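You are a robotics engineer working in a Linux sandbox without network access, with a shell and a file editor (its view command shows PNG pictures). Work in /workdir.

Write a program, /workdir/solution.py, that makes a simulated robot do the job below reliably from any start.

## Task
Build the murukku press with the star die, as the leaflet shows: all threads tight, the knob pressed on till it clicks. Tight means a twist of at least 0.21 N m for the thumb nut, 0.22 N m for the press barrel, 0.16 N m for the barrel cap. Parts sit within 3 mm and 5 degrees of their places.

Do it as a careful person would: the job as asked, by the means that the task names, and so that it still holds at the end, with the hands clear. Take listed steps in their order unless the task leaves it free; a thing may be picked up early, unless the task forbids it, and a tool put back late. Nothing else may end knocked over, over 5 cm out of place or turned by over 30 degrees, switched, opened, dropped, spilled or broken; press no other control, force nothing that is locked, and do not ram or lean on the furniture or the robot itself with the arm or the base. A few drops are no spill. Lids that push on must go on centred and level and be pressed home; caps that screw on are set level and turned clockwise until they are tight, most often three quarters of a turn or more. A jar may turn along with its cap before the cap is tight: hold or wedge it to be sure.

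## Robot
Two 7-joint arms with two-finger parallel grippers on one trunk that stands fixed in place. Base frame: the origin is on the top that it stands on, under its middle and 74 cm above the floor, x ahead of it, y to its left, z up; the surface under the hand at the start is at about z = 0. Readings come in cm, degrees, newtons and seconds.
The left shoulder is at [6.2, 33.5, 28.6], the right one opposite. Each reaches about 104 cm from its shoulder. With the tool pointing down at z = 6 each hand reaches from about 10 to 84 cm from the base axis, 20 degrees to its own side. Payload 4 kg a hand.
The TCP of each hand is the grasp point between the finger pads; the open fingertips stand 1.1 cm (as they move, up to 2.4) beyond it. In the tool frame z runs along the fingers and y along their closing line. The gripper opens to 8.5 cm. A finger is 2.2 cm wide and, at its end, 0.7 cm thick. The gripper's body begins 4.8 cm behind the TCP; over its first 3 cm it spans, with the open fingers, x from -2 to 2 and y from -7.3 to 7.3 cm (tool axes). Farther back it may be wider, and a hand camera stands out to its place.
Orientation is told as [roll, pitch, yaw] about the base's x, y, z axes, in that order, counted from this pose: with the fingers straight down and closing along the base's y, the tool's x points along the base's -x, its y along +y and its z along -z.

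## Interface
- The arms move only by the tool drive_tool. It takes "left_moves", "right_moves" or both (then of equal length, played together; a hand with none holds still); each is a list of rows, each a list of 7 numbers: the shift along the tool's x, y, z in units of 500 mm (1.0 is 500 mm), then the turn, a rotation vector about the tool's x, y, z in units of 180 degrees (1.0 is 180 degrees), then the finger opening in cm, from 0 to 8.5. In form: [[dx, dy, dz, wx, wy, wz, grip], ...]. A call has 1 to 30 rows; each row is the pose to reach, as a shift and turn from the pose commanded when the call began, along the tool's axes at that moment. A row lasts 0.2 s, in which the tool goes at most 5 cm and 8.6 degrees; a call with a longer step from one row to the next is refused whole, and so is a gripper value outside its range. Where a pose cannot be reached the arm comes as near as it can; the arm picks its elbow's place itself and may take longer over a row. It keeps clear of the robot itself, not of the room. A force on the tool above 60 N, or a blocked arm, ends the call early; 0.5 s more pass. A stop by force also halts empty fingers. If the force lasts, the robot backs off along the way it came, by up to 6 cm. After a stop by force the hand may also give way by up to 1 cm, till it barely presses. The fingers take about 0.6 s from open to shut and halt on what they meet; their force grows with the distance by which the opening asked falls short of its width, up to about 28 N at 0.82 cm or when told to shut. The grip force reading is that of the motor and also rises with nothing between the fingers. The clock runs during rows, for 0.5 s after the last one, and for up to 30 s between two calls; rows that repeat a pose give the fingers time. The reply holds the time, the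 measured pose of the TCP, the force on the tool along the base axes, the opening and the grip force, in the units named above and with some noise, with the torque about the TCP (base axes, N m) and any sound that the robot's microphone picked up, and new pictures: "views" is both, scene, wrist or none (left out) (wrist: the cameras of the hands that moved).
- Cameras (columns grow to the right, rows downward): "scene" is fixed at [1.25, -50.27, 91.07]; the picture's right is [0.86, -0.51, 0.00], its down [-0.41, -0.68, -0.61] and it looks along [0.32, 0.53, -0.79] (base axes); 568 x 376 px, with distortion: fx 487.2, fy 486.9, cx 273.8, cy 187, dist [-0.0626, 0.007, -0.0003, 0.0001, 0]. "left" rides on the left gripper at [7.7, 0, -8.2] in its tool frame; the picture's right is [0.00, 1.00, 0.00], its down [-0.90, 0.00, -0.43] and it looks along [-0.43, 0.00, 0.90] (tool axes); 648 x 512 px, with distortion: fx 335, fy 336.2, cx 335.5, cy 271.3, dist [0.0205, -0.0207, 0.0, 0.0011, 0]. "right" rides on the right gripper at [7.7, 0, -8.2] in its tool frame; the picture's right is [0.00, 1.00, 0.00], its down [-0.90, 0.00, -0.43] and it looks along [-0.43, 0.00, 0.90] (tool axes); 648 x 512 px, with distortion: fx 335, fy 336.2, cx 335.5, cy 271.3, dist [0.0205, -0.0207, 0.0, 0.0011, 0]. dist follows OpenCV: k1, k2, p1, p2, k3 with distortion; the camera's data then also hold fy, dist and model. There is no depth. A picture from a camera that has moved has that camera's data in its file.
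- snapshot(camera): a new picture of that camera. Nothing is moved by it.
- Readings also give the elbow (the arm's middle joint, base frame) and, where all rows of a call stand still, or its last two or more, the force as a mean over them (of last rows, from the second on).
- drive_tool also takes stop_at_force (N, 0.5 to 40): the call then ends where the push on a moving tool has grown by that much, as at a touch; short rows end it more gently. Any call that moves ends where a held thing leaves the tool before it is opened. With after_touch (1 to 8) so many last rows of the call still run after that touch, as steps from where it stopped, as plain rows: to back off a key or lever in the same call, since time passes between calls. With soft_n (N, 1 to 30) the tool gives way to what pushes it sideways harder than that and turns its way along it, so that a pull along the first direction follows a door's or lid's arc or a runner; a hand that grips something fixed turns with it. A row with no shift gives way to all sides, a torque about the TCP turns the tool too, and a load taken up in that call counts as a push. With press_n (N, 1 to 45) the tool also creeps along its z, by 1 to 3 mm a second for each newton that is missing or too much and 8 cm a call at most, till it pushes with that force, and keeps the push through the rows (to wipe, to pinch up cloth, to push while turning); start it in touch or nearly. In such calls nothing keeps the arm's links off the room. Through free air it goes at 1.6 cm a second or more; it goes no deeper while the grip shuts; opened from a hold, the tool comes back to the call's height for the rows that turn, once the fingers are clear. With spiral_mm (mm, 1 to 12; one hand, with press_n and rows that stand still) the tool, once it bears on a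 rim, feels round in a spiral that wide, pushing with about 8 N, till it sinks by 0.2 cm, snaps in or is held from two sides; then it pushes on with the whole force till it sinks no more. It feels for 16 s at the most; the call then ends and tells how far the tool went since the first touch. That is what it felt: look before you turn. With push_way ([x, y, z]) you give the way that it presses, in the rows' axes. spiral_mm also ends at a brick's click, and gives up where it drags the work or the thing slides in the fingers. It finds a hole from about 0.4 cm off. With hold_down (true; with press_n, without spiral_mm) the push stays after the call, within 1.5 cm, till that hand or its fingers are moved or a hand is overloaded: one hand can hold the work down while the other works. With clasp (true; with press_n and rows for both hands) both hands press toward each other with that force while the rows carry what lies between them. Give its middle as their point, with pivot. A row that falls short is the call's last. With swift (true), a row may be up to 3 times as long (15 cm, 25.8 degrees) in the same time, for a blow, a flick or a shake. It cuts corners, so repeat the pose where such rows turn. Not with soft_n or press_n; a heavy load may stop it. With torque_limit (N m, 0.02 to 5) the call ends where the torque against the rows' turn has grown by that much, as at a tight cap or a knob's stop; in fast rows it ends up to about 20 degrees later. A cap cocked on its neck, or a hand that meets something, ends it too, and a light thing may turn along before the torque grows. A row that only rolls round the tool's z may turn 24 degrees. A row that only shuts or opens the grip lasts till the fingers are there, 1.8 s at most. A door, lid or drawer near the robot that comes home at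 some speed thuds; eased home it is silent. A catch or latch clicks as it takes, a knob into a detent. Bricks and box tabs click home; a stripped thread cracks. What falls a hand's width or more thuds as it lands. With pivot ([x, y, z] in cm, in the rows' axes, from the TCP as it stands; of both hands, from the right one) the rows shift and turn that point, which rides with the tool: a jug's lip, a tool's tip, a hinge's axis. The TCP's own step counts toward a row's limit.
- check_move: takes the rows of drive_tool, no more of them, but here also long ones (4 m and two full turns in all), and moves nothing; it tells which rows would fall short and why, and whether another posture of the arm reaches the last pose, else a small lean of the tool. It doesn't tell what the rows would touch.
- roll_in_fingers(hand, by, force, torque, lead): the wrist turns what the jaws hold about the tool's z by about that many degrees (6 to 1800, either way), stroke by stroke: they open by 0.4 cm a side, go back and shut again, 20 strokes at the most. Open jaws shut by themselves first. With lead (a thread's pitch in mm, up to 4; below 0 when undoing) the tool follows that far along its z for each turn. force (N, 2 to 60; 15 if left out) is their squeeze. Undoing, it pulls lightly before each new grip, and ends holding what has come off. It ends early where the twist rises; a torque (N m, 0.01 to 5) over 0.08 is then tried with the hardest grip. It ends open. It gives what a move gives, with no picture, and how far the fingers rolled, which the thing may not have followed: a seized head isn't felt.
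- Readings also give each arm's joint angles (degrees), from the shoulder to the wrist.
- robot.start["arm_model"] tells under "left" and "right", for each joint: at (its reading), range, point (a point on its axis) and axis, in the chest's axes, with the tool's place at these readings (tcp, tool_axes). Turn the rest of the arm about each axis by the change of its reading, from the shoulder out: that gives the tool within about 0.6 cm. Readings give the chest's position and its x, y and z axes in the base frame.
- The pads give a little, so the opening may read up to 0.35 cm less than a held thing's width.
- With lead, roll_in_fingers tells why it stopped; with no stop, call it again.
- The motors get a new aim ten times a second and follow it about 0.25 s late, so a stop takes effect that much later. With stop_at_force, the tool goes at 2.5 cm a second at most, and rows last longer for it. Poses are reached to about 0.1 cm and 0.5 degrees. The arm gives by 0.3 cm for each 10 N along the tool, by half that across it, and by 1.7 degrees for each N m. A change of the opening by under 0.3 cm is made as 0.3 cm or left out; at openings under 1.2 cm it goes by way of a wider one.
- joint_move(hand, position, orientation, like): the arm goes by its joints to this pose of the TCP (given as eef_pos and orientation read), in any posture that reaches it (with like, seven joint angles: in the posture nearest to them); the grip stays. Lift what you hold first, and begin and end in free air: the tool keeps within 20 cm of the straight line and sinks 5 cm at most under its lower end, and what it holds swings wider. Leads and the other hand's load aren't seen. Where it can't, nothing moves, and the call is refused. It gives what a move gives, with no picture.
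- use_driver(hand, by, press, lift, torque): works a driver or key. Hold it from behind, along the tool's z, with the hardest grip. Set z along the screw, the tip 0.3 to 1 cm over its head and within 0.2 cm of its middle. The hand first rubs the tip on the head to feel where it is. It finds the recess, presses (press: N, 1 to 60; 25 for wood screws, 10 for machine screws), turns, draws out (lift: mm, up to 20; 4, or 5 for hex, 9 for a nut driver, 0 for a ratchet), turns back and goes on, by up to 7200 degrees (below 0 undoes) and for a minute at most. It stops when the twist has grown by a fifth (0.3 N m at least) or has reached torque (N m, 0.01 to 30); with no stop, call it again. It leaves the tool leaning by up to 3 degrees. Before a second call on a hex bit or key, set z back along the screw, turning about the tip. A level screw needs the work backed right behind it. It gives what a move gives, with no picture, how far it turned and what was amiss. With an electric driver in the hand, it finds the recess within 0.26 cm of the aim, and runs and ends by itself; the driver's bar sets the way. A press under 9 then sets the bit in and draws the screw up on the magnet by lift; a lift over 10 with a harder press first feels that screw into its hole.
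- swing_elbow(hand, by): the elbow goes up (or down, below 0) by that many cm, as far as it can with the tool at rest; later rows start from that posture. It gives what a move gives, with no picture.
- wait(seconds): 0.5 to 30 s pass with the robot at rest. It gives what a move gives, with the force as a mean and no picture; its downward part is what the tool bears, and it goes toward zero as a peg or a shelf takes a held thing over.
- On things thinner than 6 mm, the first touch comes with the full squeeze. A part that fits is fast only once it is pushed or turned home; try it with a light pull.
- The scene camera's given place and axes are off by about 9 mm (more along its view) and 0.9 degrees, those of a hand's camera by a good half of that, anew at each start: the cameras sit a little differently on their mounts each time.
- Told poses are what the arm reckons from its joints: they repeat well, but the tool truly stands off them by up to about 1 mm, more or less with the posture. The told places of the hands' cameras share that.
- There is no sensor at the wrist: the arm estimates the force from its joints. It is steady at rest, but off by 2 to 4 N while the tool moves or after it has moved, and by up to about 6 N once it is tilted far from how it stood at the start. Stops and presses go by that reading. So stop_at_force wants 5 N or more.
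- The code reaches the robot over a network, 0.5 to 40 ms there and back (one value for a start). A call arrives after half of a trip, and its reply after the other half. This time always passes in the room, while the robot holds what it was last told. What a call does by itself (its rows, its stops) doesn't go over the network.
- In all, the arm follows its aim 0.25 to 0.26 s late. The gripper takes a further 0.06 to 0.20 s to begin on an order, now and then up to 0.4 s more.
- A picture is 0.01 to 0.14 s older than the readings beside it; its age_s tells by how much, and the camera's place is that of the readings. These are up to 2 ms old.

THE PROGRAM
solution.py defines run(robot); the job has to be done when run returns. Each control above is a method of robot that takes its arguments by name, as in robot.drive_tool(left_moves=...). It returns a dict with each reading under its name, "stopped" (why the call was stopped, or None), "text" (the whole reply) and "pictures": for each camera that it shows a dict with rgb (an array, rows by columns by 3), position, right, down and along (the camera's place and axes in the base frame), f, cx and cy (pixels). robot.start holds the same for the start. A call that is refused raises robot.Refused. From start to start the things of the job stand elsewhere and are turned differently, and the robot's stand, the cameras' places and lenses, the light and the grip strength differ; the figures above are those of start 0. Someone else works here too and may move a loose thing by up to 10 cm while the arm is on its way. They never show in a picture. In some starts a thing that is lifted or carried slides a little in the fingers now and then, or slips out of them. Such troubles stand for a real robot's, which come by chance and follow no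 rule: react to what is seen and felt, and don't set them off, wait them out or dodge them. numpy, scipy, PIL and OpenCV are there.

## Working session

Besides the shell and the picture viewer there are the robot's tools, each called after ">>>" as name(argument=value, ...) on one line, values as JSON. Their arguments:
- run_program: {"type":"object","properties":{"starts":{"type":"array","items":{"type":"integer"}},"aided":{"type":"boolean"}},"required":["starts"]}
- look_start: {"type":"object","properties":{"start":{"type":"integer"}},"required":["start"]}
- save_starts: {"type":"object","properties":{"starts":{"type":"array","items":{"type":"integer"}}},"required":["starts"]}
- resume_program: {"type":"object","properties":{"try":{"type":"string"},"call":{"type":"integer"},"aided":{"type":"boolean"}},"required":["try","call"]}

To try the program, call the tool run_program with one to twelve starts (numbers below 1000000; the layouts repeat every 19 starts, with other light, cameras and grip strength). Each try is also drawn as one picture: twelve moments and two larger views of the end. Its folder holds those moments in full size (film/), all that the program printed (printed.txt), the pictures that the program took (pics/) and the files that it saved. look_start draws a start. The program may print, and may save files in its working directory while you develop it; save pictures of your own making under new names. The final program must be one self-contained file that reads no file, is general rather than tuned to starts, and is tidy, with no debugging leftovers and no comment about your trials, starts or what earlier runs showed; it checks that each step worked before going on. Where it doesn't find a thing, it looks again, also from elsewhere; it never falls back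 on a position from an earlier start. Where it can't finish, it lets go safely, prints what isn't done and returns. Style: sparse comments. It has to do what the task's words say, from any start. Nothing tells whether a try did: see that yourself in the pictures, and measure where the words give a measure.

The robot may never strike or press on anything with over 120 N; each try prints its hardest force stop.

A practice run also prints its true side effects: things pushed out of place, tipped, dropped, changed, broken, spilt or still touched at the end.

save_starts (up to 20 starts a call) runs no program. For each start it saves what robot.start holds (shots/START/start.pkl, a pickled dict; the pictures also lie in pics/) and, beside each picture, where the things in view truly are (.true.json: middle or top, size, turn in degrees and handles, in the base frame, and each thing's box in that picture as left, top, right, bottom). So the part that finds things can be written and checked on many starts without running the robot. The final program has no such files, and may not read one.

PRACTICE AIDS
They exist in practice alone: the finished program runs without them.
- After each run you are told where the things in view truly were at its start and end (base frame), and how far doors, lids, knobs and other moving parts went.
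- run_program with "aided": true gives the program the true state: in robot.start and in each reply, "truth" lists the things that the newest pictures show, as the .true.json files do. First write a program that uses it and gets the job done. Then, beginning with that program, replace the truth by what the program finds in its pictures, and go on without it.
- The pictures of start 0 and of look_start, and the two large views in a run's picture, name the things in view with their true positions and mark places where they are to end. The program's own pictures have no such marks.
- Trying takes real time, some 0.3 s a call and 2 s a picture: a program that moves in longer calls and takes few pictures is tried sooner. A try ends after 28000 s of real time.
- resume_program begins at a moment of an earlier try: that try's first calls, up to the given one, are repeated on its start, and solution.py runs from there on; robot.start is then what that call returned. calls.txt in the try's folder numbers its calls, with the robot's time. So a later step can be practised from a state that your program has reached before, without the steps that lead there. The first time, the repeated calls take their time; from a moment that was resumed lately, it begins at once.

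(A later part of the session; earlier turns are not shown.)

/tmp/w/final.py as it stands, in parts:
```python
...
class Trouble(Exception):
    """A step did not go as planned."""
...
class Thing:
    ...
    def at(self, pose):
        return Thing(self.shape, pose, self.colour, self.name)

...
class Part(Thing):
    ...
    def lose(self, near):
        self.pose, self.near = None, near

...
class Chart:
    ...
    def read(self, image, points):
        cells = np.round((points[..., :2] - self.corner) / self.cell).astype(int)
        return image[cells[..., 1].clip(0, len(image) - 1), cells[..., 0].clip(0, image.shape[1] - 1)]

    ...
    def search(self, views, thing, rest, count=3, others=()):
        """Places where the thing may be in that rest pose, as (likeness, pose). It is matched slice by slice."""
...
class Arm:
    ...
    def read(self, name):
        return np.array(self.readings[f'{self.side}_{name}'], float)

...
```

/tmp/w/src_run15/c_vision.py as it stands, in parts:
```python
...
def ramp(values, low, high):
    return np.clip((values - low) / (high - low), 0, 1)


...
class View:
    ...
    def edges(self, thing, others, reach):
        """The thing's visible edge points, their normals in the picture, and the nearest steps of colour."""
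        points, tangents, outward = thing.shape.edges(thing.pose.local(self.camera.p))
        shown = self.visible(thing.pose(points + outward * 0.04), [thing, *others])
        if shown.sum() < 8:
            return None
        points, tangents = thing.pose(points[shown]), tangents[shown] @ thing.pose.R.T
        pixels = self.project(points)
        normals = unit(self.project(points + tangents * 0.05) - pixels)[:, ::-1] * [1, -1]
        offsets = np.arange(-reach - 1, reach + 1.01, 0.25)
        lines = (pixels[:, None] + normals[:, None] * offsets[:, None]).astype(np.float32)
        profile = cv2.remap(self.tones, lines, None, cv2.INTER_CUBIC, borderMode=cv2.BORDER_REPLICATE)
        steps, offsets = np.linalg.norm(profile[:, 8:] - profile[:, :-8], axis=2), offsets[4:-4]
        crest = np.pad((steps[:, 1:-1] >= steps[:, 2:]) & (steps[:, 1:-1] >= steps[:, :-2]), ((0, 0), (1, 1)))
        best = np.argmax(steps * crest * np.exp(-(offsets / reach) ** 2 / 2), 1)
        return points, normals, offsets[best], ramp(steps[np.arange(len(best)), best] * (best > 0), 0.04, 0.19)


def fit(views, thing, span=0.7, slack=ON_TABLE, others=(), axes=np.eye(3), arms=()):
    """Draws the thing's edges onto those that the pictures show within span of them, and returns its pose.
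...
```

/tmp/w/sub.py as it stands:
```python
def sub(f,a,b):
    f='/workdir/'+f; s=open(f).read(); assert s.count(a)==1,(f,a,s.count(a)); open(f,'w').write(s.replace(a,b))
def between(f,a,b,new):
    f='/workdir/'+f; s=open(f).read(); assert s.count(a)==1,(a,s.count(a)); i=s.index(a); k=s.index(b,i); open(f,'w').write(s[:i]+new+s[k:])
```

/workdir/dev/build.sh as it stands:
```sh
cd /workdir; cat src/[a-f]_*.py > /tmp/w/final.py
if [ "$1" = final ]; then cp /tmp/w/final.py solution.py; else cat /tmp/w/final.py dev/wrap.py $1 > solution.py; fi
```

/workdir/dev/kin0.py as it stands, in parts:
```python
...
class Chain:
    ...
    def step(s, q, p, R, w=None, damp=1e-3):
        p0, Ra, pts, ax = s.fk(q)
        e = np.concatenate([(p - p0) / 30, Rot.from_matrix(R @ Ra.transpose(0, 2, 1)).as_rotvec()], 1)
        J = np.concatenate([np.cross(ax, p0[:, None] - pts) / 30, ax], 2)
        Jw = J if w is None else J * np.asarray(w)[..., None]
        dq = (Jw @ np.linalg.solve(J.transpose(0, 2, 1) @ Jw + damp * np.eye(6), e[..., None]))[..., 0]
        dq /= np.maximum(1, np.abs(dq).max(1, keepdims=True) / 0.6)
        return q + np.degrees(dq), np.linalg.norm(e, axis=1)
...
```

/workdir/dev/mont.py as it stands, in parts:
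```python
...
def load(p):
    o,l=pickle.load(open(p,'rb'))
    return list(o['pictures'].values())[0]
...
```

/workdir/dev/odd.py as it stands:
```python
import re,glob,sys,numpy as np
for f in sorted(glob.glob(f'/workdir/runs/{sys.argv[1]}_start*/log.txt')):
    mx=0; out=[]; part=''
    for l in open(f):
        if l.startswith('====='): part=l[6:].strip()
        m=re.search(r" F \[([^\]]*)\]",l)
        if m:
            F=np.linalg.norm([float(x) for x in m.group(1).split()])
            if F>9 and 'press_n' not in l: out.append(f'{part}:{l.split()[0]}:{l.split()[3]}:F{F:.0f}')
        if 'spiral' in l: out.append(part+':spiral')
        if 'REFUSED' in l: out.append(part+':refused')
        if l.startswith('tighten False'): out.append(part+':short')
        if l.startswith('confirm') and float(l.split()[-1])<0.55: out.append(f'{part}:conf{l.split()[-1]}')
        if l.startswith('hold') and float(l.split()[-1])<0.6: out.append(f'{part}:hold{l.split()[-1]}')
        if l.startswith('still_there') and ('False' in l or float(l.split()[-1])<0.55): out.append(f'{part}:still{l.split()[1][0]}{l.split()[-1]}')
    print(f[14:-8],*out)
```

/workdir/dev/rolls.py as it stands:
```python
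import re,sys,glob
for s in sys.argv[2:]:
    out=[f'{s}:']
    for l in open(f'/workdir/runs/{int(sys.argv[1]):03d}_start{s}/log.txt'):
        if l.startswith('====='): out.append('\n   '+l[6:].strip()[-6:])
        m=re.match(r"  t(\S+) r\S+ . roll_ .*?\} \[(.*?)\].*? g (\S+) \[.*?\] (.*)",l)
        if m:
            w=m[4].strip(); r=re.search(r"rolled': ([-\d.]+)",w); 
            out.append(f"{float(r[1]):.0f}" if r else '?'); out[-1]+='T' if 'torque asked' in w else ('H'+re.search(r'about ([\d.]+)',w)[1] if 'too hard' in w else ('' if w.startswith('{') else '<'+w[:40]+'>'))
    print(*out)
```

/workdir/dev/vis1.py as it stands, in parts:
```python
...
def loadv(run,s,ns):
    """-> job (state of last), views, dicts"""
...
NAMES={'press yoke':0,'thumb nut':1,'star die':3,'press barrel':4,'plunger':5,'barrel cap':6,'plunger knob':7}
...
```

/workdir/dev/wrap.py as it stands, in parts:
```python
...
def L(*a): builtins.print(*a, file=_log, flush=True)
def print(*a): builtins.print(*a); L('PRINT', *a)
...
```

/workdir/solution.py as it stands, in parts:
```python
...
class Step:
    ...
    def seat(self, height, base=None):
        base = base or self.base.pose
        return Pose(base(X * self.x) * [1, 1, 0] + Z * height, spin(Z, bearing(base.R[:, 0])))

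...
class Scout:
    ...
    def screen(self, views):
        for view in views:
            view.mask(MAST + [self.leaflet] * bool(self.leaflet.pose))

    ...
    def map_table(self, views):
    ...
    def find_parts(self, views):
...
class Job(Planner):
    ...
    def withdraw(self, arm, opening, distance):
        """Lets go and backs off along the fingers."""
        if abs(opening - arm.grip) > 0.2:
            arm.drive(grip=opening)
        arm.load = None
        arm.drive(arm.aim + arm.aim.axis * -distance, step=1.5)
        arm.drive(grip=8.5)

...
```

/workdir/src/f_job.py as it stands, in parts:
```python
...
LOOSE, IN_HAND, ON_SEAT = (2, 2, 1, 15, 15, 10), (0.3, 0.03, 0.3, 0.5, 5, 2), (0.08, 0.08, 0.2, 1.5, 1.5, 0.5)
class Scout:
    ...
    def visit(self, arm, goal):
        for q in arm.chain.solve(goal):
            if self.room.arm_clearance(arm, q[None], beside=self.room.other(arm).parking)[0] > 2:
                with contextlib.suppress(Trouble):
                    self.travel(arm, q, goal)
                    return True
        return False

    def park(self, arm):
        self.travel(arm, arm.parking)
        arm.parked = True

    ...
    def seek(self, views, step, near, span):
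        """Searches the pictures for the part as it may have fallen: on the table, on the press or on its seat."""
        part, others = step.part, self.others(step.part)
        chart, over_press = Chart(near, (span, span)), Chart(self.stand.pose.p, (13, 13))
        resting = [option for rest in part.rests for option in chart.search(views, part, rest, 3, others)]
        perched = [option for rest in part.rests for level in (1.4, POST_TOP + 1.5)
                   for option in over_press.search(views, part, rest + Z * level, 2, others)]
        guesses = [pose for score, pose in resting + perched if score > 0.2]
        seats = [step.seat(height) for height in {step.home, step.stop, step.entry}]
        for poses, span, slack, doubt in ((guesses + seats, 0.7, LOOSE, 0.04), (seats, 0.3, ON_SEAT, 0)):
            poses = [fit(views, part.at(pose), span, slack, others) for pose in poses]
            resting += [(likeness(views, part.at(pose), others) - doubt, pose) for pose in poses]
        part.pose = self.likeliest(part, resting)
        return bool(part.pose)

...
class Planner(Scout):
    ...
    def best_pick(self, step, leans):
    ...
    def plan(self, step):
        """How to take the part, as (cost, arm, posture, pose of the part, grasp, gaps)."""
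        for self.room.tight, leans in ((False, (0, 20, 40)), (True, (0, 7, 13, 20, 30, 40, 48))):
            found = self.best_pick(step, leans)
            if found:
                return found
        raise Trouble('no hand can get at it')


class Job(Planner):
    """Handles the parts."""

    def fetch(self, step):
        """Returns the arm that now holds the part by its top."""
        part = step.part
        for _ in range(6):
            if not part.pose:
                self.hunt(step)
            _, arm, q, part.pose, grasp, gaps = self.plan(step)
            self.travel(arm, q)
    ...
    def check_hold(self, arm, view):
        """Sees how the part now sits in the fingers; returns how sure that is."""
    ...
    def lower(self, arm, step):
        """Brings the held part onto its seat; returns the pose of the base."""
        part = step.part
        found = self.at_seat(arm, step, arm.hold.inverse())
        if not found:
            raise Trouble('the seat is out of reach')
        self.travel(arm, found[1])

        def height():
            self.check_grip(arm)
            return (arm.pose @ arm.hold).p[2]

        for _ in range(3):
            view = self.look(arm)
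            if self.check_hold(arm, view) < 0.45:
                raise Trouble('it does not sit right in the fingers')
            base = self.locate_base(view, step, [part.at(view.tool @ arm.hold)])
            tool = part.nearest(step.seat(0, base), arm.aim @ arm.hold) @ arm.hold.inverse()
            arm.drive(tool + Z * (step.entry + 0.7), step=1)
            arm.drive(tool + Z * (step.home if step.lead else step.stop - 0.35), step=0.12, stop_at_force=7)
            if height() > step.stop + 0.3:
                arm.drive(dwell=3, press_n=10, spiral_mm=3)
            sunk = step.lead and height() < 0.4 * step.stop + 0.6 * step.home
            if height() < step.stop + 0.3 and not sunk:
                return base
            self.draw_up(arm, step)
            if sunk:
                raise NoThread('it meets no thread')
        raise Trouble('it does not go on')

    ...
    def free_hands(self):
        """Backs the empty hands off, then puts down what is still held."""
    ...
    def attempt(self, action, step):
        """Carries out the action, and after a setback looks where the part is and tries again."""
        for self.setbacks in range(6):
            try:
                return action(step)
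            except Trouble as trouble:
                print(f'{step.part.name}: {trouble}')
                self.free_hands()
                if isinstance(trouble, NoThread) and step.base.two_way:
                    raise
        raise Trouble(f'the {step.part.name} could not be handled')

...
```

```bash
cd /workdir; export OMP_NUM_THREADS=1 OPENBLAS_NUM_THREADS=1; cat > dev/ev_hold.py <<'EOF'
exec(open('/workdir/dev/vis1.py').read())
import re
rows={}
for f in sorted(sum([glob.glob(f'/workdir/runs/{r}_start*/log.txt') for r in sys.argv[1:]],[])):
    run,s=int(f[14:17]),int(f[23:-8]); L=open(f).read().split('\n')
    for i,l in enumerate(L):
        if re.match(r'look \d+ lower',l):
            j,vs,ds=loadv(run,s,int(l.split()[1])); v=vs[0]; arm=v.arm; p=arm.load
            a=arm.hold; r=j.check_hold(arm,v); b=arm.hold
            tr=[np.array(t['centre']) for t in ds[0]['truth'] if NAMES.get(t['name'])==(1 if ds[0]['step']==2 else ds[0]['step'])]
            if not tr: continue
            m0,m1=(v.tool@a)(p.shape.middle),(v.tool@b)(p.shape.middle); t=min(tr,key=lambda t:np.linalg.norm(t-m0))
            lo=next((x for x in L[i+1:i+8] if x.startswith('lower')),''); z=re.search(r'bottom \[(.*?)\]',lo)
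            rows.setdefault(p.name,[]).append((m0[2]-t[2],m1[2]-t[2],float(z[1].split()[2]) if z else np.nan,s))
for k,r in rows.items():
    r=np.array(r); print(k,len(r)); 
    for c,n in enumerate(('prior','fit  ','stop ')): print('  ',n,np.nanpercentile(r[:,c],[0,5,25,50,75,95,100]).round(2))
    if k=='barrel': print(r[:,:3].T.round(2))
EOF
python3 dev/ev_hold.py 016 017
```

```text
yoke 20
   prior [-0.07 -0.06 -0.01  0.04  0.05  0.08  0.29]
   fit   [-0.07 -0.06 -0.03  0.04  0.07  0.09  0.18]
   stop  [6.16 6.18 6.2  6.23 6.26 6.4  6.43]
thumb nut 40
   prior [-0.08 -0.05 -0.02 -0.01  0.01  0.03  0.15]
   fit   [-0.28 -0.14 -0.07 -0.03  0.02  0.06  0.14]
   stop  [7.77 7.95 8.01 8.04 8.07 8.16 8.17]
star die 20
   prior [-0.08 -0.06 -0.04 -0.02  0.02  0.06  0.07]
   fit   [-0.11 -0.07  0.02  0.04  0.08  0.16  0.16]
   stop  [8.07 8.19 8.25 8.27 8.32 8.36 8.38]
barrel 32
   prior [-0.24 -0.2  -0.1  -0.05  0.08  0.36  0.47]
   fit   [-0.39 -0.27 -0.18 -0.08 -0.    0.09  0.15]
   stop  [7.9  7.96 8.04 8.2  8.27 8.33 8.41]
[[ 0.47  0.37 -0.11  0.3  -0.01  0.04 -0.1   0.07 -0.06 -0.02 -0.1   0.13 -0.13  0.36  0.15 -0.03 -0.24 -0.09 -0.14 -0.07  0.16 -0.06 -0.18 -0.07  0.04 -0.23 -0.   -0.16 -0.04 -0.07 -0.16  0.14]
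 [ 0.02 -0.14 -0.11 -0.04 -0.01 -0.22  0.09 -0.01 -0.26 -0.18 -0.08  0.06 -0.01 -0.13  0.02 -0.04 -0.29 -0.1  -0.07  0.09  0.01 -0.24 -0.39 -0.26 -0.18 -0.02 -0.24 -0.13 -0.13  0.15 -0.06  0.07]
 [ 8.27  8.09  8.16  8.24  8.27  7.99  8.28  8.27  8.01  8.02  8.33  8.33  8.3   7.95  8.27  8.28  8.02  8.13  8.2   8.27  8.2   8.01  7.97   nan  7.9   8.31  8.07  8.09  8.12  8.41  8.19  8.31]]
plunger 30
   prior [-0.09 -0.06 -0.02 -0.01 -0.    0.03  0.04]
   fit   [-0.25 -0.08 -0.04 -0.02  0.01  0.12  0.21]
   stop  [7.41 7.52 7.55 7.58 7.6  7.71 7.81]
cap 29
   prior [-0.09 -0.07 -0.04 -0.02 -0.01  0.02  0.04]
   fit   [-0.15 -0.12 -0.03  0.01  0.03  0.09  0.19]
   stop  [14.61 14.71 14.76 14.77 14.81 14.94 14.94]
knob 18
   prior [-0.11 -0.07 -0.03 -0.02 -0.    0.03  0.04]
   fit   [-0.12 -0.12 -0.03 -0.01  0.03  0.07  0.1 ]
   stop  [18.41 18.46 18.49 18.52 18.57 18.59 18.59]
```

```bash
cd /workdir; n=$(grep -n "===== barrel" runs/016_start55/log.txt | sed -n 2p | cut -d: -f1); sed -n "$n,\$p" runs/016_start55/log.txt | grep -v " joint " | cut -c1-170 | sed -n 14,42p
```

```text
look 48 hand_over [([35.9, 20.5, 17.0], 90)]
hold barrel [-0.05  0.04 -0.2 ] [ 0.1  1.2 -0. ] 0.68
  t1185.5 r1523 r drive  [35.82 11.81 16.89] [ 91.7 -89.   -2.8] F [ 0.3 -1.2 -0.9] g 6.04 [  27   63    2  127 -116   96    7]  
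  t1189.1 r1526 r drive {'stop_at_force': 10} [36.   18.8  16.85] [ 91.9 -89.   -3.1] F [-0.5 -0.8  0. ] g 6.04 [  34   62   -2  120 -126   90    2]  
  t1190.7 r1529 r drive  [35.94 18.8  16.83] [ 91.9 -89.1  -2.8] F [-1.2 -1.1  0.3] g 4.73 [  34   62   -2  120 -126   90    2]  
  t1191.9 r1530 l drive  [35.84 21.52 16.99] [-90.    0.2   0.1] F [-0.1 -0.1 -3.6] g 6.09 [-32  62   2 121 -57  90 -87]  
  t1193.6 r1531 l drive  [35.87 29.55 16.97] [-89.9   0.2   0.2] F [ 0.1 -3.  -3.3] g 6.09 [-39  62   5 112 -49  97 -92]  
  t1194.7 r1532 l drive  [35.87 29.54 16.94] [-89.9   0.2   0.1] F [-0.1 -3.2 -3.2] g 8.52 [-39  62   5 112 -49  97 -92]  
look 49 lower [([23.9, 5.0, 14.2], 1)]
hold barrel [-0.13 -0.04  0.49] [-1.   0.7  0.1] 0.73
  t1215.3 r1554 r drive  [23.81  5.15 14.58] [ -0.7  -0.6 -60.2] F [ 1.8 -0.3 -3. ] g 4.73 [ 64  27  -1 104   1  50  54]  
  t1218.6 r1559 r drive {'stop_at_force': 7} [23.83  5.26 13.6 ] [ -0.5  -0.7 -60.3] F [ 1.1 -0.3 -3.9] g 4.73 [ 64  28  -1 105   1  48  54] stopped in row 12 (right hand
lower base moved [ 0.02 -0.01  0.  ] bottom [23.9   5.04  7.95] seat [23.92  4.95  8.2 ]
  t1219.5 r1560 r drive  [23.9   5.19 13.62] [ -0.5  -0.7 -60.3] F [ 0.7  0.  -1.5] g 5.76 [ 64  28  -1 105   1  48  54]  
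  t1220.4 r1561 r drive {'stop_at_force': 14} [23.91  4.9  13.02] [ -0.1  -0.1 -60.3] F [ 1.1 -0.1 -0.7] g 5.76 [ 63  28  -2 106   1  46  54]  
  t1270.5 r1642 r roll_ {'by': 720, 'torque': 0.33, 'lead': 2.0} [24.01  4.84 12.96] [  0.2  -0.3 119.6] F [-0.5 -0.4 -1.3] g 7.07 [  81   28   23  108  -15   47 -110]  {
  t1271.3 r1642 r drive  [24.01  4.84 12.96] [  0.2  -0.3 119.6] F [-0.4 -0.3 -1.4] g 7.07 [  81   28   23  108  -15   47 -110]  
  t1272.0 r1643 r drive {'stop_at_force': 14} [23.94  4.96 13.08] [  0.2  -0.3 119.6] F [-0.2 -1.1 -0.3] g 7.07 [  81   28   23  107  -15   47 -110]  
  t1331.5 r1739 r roll_ {'by': 720, 'torque': 0.33, 'lead': 2.0} [23.94  4.86 13.21] [  0.1  -0.4 119.9] F [-0.4 -1.5 -1.1] g 7.07 [  76   28   17  107  -11   47 -114]  {
  t1332.2 r1739 r drive  [23.94  4.86 13.21] [  0.1  -0.4 119.9] F [-0.4 -1.5 -1.1] g 7.07 [  76   28   17  107  -11   47 -114]  
  t1333.0 r1740 r drive {'stop_at_force': 14} [23.92  4.98 12.99] [ -0.1   0.1 119.9] F [-0.2 -2.3 -1.5] g 7.07 [  77   28   17  107  -11   46 -114]  
  t1392.5 r1826 r roll_ {'by': 720, 'torque': 0.33, 'lead': 2.0} [23.91  4.93 13.07] [ -0.2  -0.2 119.2] F [-0.3 -2.3  0.2] g 7.07 [  75   28   15  107  -10   46 -116]  {
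  t1393.2 r1827 r drive  [23.91  4.93 13.07] [ -0.2  -0.2 119.2] F [-0.3 -2.3  0.1] g 7.07 [  75   28   15  107  -10   46 -116]  
  t1393.9 r1828 r drive {'stop_at_force': 14} [23.91  4.93 13.07] [ -0.2  -0.2 119.2] F [-0.2 -2.4  0.2] g 7.07 [  75   28   15  107  -10   46 -116]  
  t1453.4 r1921 r roll_ {'by': 720, 'torque': 0.33, 'lead': 2.0} [23.97  4.89 13.06] [  0.   -0.6 119. ] F [0.3 0.8 0.5] g 7.07 [  74   27   14  108  -10   46 -116]  {'fi
  t1454.2 r1922 r drive  [23.97  4.89 13.06] [  0.   -0.6 119. ] F [0.2 0.8 0.5] g 7.07 [  74   27   14  108  -10   46 -116]  
  t1454.9 r1922 r drive {'stop_at_force': 14} [23.89  4.98 13.08] [ -0.1  -0.1 119. ] F [ 0.6 -0.1 -0.2] g 7.07 [  75   28   14  107   -9   46 -117]  
  t1514.4 r2015 r roll_ {'by': 720, 'torque': 0.33, 'lead': 2.0} [23.96  4.9  13.07] [  0.5  -0.1 118.7] F [-1.1 -1.8 -1. ] g 7.07 [  74   28   14  107  -10   47 -116]  {
  t1515.1 r2016 r drive  [23.96  4.9  13.06] [  0.5  -0.1 118.7] F [-0.9 -1.8 -1. ] g 7.07 [  74   28   14  107  -10   47 -116]  
```

```bash
cd /workdir; export OMP_NUM_THREADS=1 OPENBLAS_NUM_THREADS=1; cat > /tmp/w/e.py <<'EOF'
exec(open('/workdir/dev/sub.py').read())
sub('src/f_job.py', "sunk = step.lead and height() < 0.4 * step.stop + 0.6 * step.home", "sunk = step.lead and height() < step.stop - 0.45")
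between('src/f_job.py', "        for self.room.tight, leans in", "\n\nclass Job(", '''        for tight, leans in ((False, (0, 20, 40)), (True, (0, 7, 13, 20, 30, 40, 48))):
            self.room.tight = tight
            found = self.best_pick(step, leans)
            if found:
                return found
        step.part.lose(step.part.middle)
        raise Trouble('no hand can get at it')
''')
sub('src/f_job.py', """        for self.setbacks in range(6):
            try:""", """        for setbacks in range(6):
            self.setbacks = setbacks
            try:""")
sub('src/f_job.py', """        for poses, span, slack, doubt in ((guesses + seats, 0.7, LOOSE, 0.04), (seats, 0.3, ON_SEAT, 0)):
            poses = [fit(views, part.at(pose), span, slack, others) for pose in poses]""", """        for poses, within, slack, doubt in ((guesses + seats, 0.7, LOOSE, 0.04), (seats, 0.3, ON_SEAT, 0)):
            poses = [fit(views, part.at(pose), within, slack, others) for pose in poses]""")
sub('src/c_vision.py', """        best = np.argmax(steps * crest * np.exp(-(offsets / reach) ** 2 / 2), 1)
        return points, normals, offsets[best], ramp(steps[np.arange(len(best)), best] * (best > 0), 0.04, 0.19)""",
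"""        peak = np.argmax(steps * crest * np.exp(-(offsets / reach) ** 2 / 2), 1)
        return points, normals, offsets[peak], ramp(steps[np.arange(len(peak)), peak] * (peak > 0), 0.04, 0.19)""")
sub('src/f_job.py', """    with contextlib.suppress(Trouble):
        for arm in job.arms:
            if arm.parking is not None and not arm.parked:
                job.park(arm)
""", """        with contextlib.suppress(Trouble):
            job.free_hands()
    for arm in job.arms:
        if arm.parking is not None and not arm.parked:
            with contextlib.suppress(Trouble):
                job.park(arm)
""")
EOF
python3 /tmp/w/e.py; grep -n "PRINT" runs/016_start55/log.txt | head -3; n=$(grep -n "does not come tight" runs/016_start55/log.txt | head -1 | cut -d: -f1); sed -n "$((n-1)),$((n+4))p" runs/016_start55/log.txt | cut -c1-150; grep -n " 12[0-9][0-9]\.\| 1[78][0-9][0-9]\." runs/016_start55/calls.txt | sed -n '1,3p;14,26p' | cut -c1-110
```

```text
267:PRINT cap: it meets no thread
361:PRINT barrel: it does not come tight
396:PRINT barrel: it does not come tight
  t1637.3 r2198 r roll_ {'by': 720, 'torque': 0.33, 'lead': 2.0} [23.95  4.88 13.04] [  0.5   0.1 117.8] F [-0.6 -1.   0.3] g 7.07 [  75   28   14  10
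PRINT barrel: it does not come tight
  t1638.3 r2199 r drive  [23.95  4.88 13.04] [  0.5   0.1 117.8] F [-0.7 -1.1  0.3] g 8.07 [  75   28   14  107  -10   47 -118]  
  t1640.0 r2200 r drive  [23.98  4.96 21.08] [  0.4   0.  117.8] F [ 0.6 -0.5 -0.2] g 8.07 [  76   21   16  100   -7   60 -120]  
  t1640.9 r2200 r drive  [23.99  4.95 21.04] [  0.4   0.  117.8] F [ 0.3 -0.4 -0.5] g 8.52 [  76   21   16  100   -7   60 -120]  
===== barrel
326:326 1201.5 s joint_move
327:327 1204.4 s joint_move
328:328 1206.7 s joint_move
339:339 1271.3 s drive_tool
340:340 1272.0 s drive_tool
374:374 1719.6 s roll_in_fingers
375:375 1720.4 s drive_tool
376:376 1721.1 s drive_tool
377:377 1780.6 s roll_in_fingers
378:378 1781.3 s drive_tool
379:379 1782.1 s drive_tool
380:380 1841.7 s roll_in_fingers
381:381 1842.4 s drive_tool
382:382 1843.1 s drive_tool
```

>>> save_starts(starts=[55])

```text
shots/55: start.pkl, pics/000_scene.true.json, pics/000_right.true.json, pics/000_left.true.json
```

```bash
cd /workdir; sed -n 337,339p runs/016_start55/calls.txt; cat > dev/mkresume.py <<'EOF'
"""python3 dev/mkresume.py START DONE > /tmp/w/shim.py : survey again, first DONE steps count as built"""
import pickle,sys,numpy as np,json
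st=pickle.load(open(f'/workdir/shots/{sys.argv[1]}/start.pkl','rb'))
print('MODEL =',json.dumps(st['arm_model'],default=lambda a:np.array(a).tolist()))
print(f'''
_survey = Job.survey
def survey(self):
    for arm in self.arms:
        arm.grip = arm.gap
        if arm.gap < 8.2: self.withdraw(arm, arm.gap + 1, 12)
    self.find_parts = lambda views: None
    _survey(self)
    del self.find_parts
    for step in self.steps[:{sys.argv[2]}]:
        step.part.pose = step.seat(step.home); step.fastened = step.fastens; self.press.append(step.part)
Job.survey = survey
_ts = Job.take_stock
def take_stock(self, views):
    self.stand.pose = fit(views, self.stand, 1.5, arms=self.arms); self.screen(views)
    all_ = self.parts; self.parts = all_[5:]; Job.find_parts(self, views); self.parts = all_
    self.map_table(views)
Job.take_stock = take_stock
_run2 = run
def run(robot):
    robot.start['arm_model'] = MODEL
    _run2(robot)
''')
EOF
python3 dev/mkresume.py 55 4 > /tmp/w/shim.py; bash dev/build.sh /tmp/w/shim.py; python3 -c "import ast;ast.parse(open('solution.py').read())"
```

```text
337 1220.4 s drive_tool
338 1270.5 s roll_in_fingers
339 1271.3 s drive_tool
```

>>> resume_program(try="016_start55", call=338, aided=true)

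```text
start 55: the program crashed; ended at 1271 s after 0 calls; force stops 0; side effects: none; picture: runs/019_start55/film.png
truly, at the start (base frame, cm): press yoke middle [5.1, 14.4, 1.1], turned -86.0 degrees; star die middle [29.0, 24.6, 2.9], turned -109.0 degrees; plunger middle [35.6, -19.9, 6.1], turned 70.0 degrees; thumb nut middle [35.3, 2.7, 0.8], turned -152.0 degrees; thumb nut middle [12.9, 22.3, 0.8], turned -36.0 degrees; press barrel middle [33.3, -10.3, 2.4], turned -176.0 degrees; barrel cap middle [8.7, -15.3, 1.1], turned 147.0 degrees; plunger knob middle [21.5, -20.6, 2.0], turned -30.0 degrees; press leaflet middle [53.9, 5.9, 13.3], turned -90.0 degrees; noodle die middle [31.6, 32.1, 2.9], turned -109.0 degrees; die rest middle [30.3, 28.3, 1.3], turned -109.0 degrees
truly, at the end (base frame, cm): press yoke middle [23.9, 5.0, 7.3], turned -90.0 degrees; star die middle [23.9, 5.0, 7.4], turned -151.0 degrees; plunger middle [28.0, -13.1, 6.1], turned 71.0 degrees; thumb nut middle [24.0, 12.0, 8.1], turned -127.0 degrees; thumb nut middle [24.0, -2.0, 8.1], turned 10.0 degrees; press barrel middle [23.9, 5.0, 11.4], turned 154.0 degrees; barrel cap middle [37.1, 5.0, 1.1], turned -94.0 degrees; plunger knob middle [21.5, -20.6, 2.0], turned -30.0 degrees; die rest middle [30.3, 28.3, 1.3], turned -109.0 degrees; press leaflet middle [53.9, 5.9, 13.3], turned -90.0 degrees; noodle die middle [31.6, 32.1, 2.9], turned -109.0 degrees

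  File "<frozen runpy>", line 88, in _run_code
          ~~~~~~~~~~~~~~^^^^^^^^^^^^^^^
  File "<frozen runpy>", line 294, in run_path
  File "<frozen runpy>", line 98, in _run_module_code
  File "<frozen runpy>", line 88, in _run_code
  File "solution.py", line 1739, in <module>
    MODEL = {"left": {"at": [-5.93, 16.75, -39.12, 88.82, 10.68, 78.25, 145.83], "range": [[-175.0, 175.0], [-126.0, 126.0], [-175.0, 175.0], [2.0, 145.0], [-175.0, 175.0], [-117.0, 117.0], [-175.0, 175.0]], "point": [[6.0, 33.0, -12.83], [5.94, 33.53, 0.0], [11.91, 34.8, 20.15], [17.61, 34.89, 40.41], [34.16, 22.89, 36.28], [42.72, 17.05, 34.12], [42.71, 17.03, 17.37]], "axis": [[0.0, 0.0, -1.0], [-0.1033, 0.9946, 0.0], [0.2867, 0.0298, 0.9576], [0.5208, 0.8341, -0.1819], [0.8098, -0.5501, -0.2039], [0.5619, 0.8272, -0.0004], [-0.0005, -0.0002, -1.0]], "slides": [false, false, false, false, false, false, false], "tcp": [42.7, 17.03, 3.17], "tool_axes": [[-1.0, 0.0003, 0.0005], [0.0003, 1.0, -0.0002], [-0.0005, -0.0002, -1.0]]}, "right": {"at": [-0.76, 16.96, -35.97, 80.07, 9.89, 86.11, 145.31], "range": [[-175.0, 175.0], [-126.0, 126.0], [-175.0, 175.0], [2.0, 145.0], [-175.0, 175.0], [-117.0, 117.0], [-175.0, 175.0]], "point": [[6.0, -33.0, -12.83], [5.99, -33.54, 0.0], [12.12, -34.26, 20.13], [17.91, -33.82, 40.36], [34.66, -21.46, 39.06], [43.34, -15.44, 38.34], [43.33, -15.42, 21.59]], "axis": [[0.0, 0.0, 1.0], [0.0133, 0.9999, 0.0], [-0.2917, 0.0039, -0.9565], [-0.551, 0.8167, 0.1713], [-0.8205, -0.5677, 0.0677], [-0.569, 0.8223, 0.0], [-0.0002, -0.0001, 1.0]], "slides": [false, false, false, false, false, false, false], "tcp": [43.33, -15.42, 7.39], "tool_axes": [[-1.0, 0.0001, -0.0002], [0.0001, 1.0, 0.0001], [0.0002, 0.0001, -1.0]]}}
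                                                                                                                                                                                                                                                                                                                                                                                                                                                                                                                                                                                           ^^^^^
NameError: name 'false' is not defined. Did you mean: 'False'?
```

```bash
cd /workdir; sed -i "s/^print('MODEL =',json.dumps(st\['arm_model'\],default=lambda a:np.array(a).tolist()))/print('MODEL =',json.loads(json.dumps(st['arm_model'],default=lambda a:np.array(a).tolist())))/" dev/mkresume.py; python3 dev/mkresume.py 55 4 > /tmp/w/shim.py; grep -c false /tmp/w/shim.py; bash dev/build.sh /tmp/w/shim.py; (cd /tmp/w && python3 -c "import runpy;runpy.run_path('/workdir/solution.py');print('ok')")
```

```text
0
ok
```

>>> resume_program(try="016_start55", call=338, aided=true)

```text
start 55: the program ran to its end; ended at 2097 s after 199 calls; force stops 0; side effects: none; picture: runs/020_start55/film.png
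truly, at the start (base frame, cm): press yoke middle [5.1, 14.4, 1.1], turned -86.0 degrees; star die middle [29.0, 24.6, 2.9], turned -109.0 degrees; plunger middle [35.6, -19.9, 6.1], turned 70.0 degrees; thumb nut middle [35.3, 2.7, 0.8], turned -152.0 degrees; thumb nut middle [12.9, 22.3, 0.8], turned -36.0 degrees; press barrel middle [33.3, -10.3, 2.4], turned -176.0 degrees; barrel cap middle [8.7, -15.3, 1.1], turned 147.0 degrees; plunger knob middle [21.5, -20.6, 2.0], turned -30.0 degrees; press leaflet middle [53.9, 5.9, 13.3], turned -90.0 degrees; noodle die middle [31.6, 32.1, 2.9], turned -109.0 degrees; die rest middle [30.3, 28.3, 1.3], turned -109.0 degrees
truly, at the end (base frame, cm): press yoke middle [23.9, 5.0, 7.3], turned -90.0 degrees; thumb nut middle [24.0, 12.0, 8.1], turned -127.0 degrees; thumb nut middle [24.0, -2.0, 8.1], turned 10.0 degrees; press barrel middle [23.9, 5.0, 11.3], turned -147.0 degrees; barrel cap middle [23.9, 5.0, 15.2], turned 31.0 degrees; plunger knob middle [24.0, 4.9, 20.4], turned 1.0 degrees
The press is built.
```

```bash
cd /workdir; python3 dev/rolls.py 20 55; python3 dev/odd.py 020; grep -n "seek\|^lower\|^hold" runs/020_start55/log.txt | cut -c1-150; bash dev/build.sh
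```

```text
55: 
   barrel -580 -473 -610 -550 720 360T 1T 
   lunger 
   cap 720 351T 1T 
   knob
020_start55 knob:stillF0.82
49:seek True [23.89  4.97 11.36] 0 0.88
72:hold barrel [ 0.04 -0.03 -0.08] [ 0.  -0.5  0. ] 0.73
75:lower base moved [-0.   -0.09  0.  ] bottom [23.94  4.94  8.29] seat [23.94  4.92  8.2 ]
103:hold plunger [-0.05 -0.01  0.03] [ 0.1  0.2 -0. ] 0.9
106:lower base moved [ 0.01 -0.03  0.  ] bottom [23.92  5.07  7.56] seat [23.95  4.98  7.6 ]
127:hold cap [ 0.03 -0.03 -0.05] [0.1 0.  0. ] 0.79
130:lower base moved [-0.03 -0.05  0.  ] bottom [23.91  4.92 14.8 ] seat [23.91  4.96 14.8 ]
174:hold knob [-0.02  0.04 -0.01] [0. 0. 0.] 0.69
177:lower base moved [-0.05  0.05  0.  ] bottom [23.87  5.02 18.51] seat [23.89  5.06 18.7 ]
```

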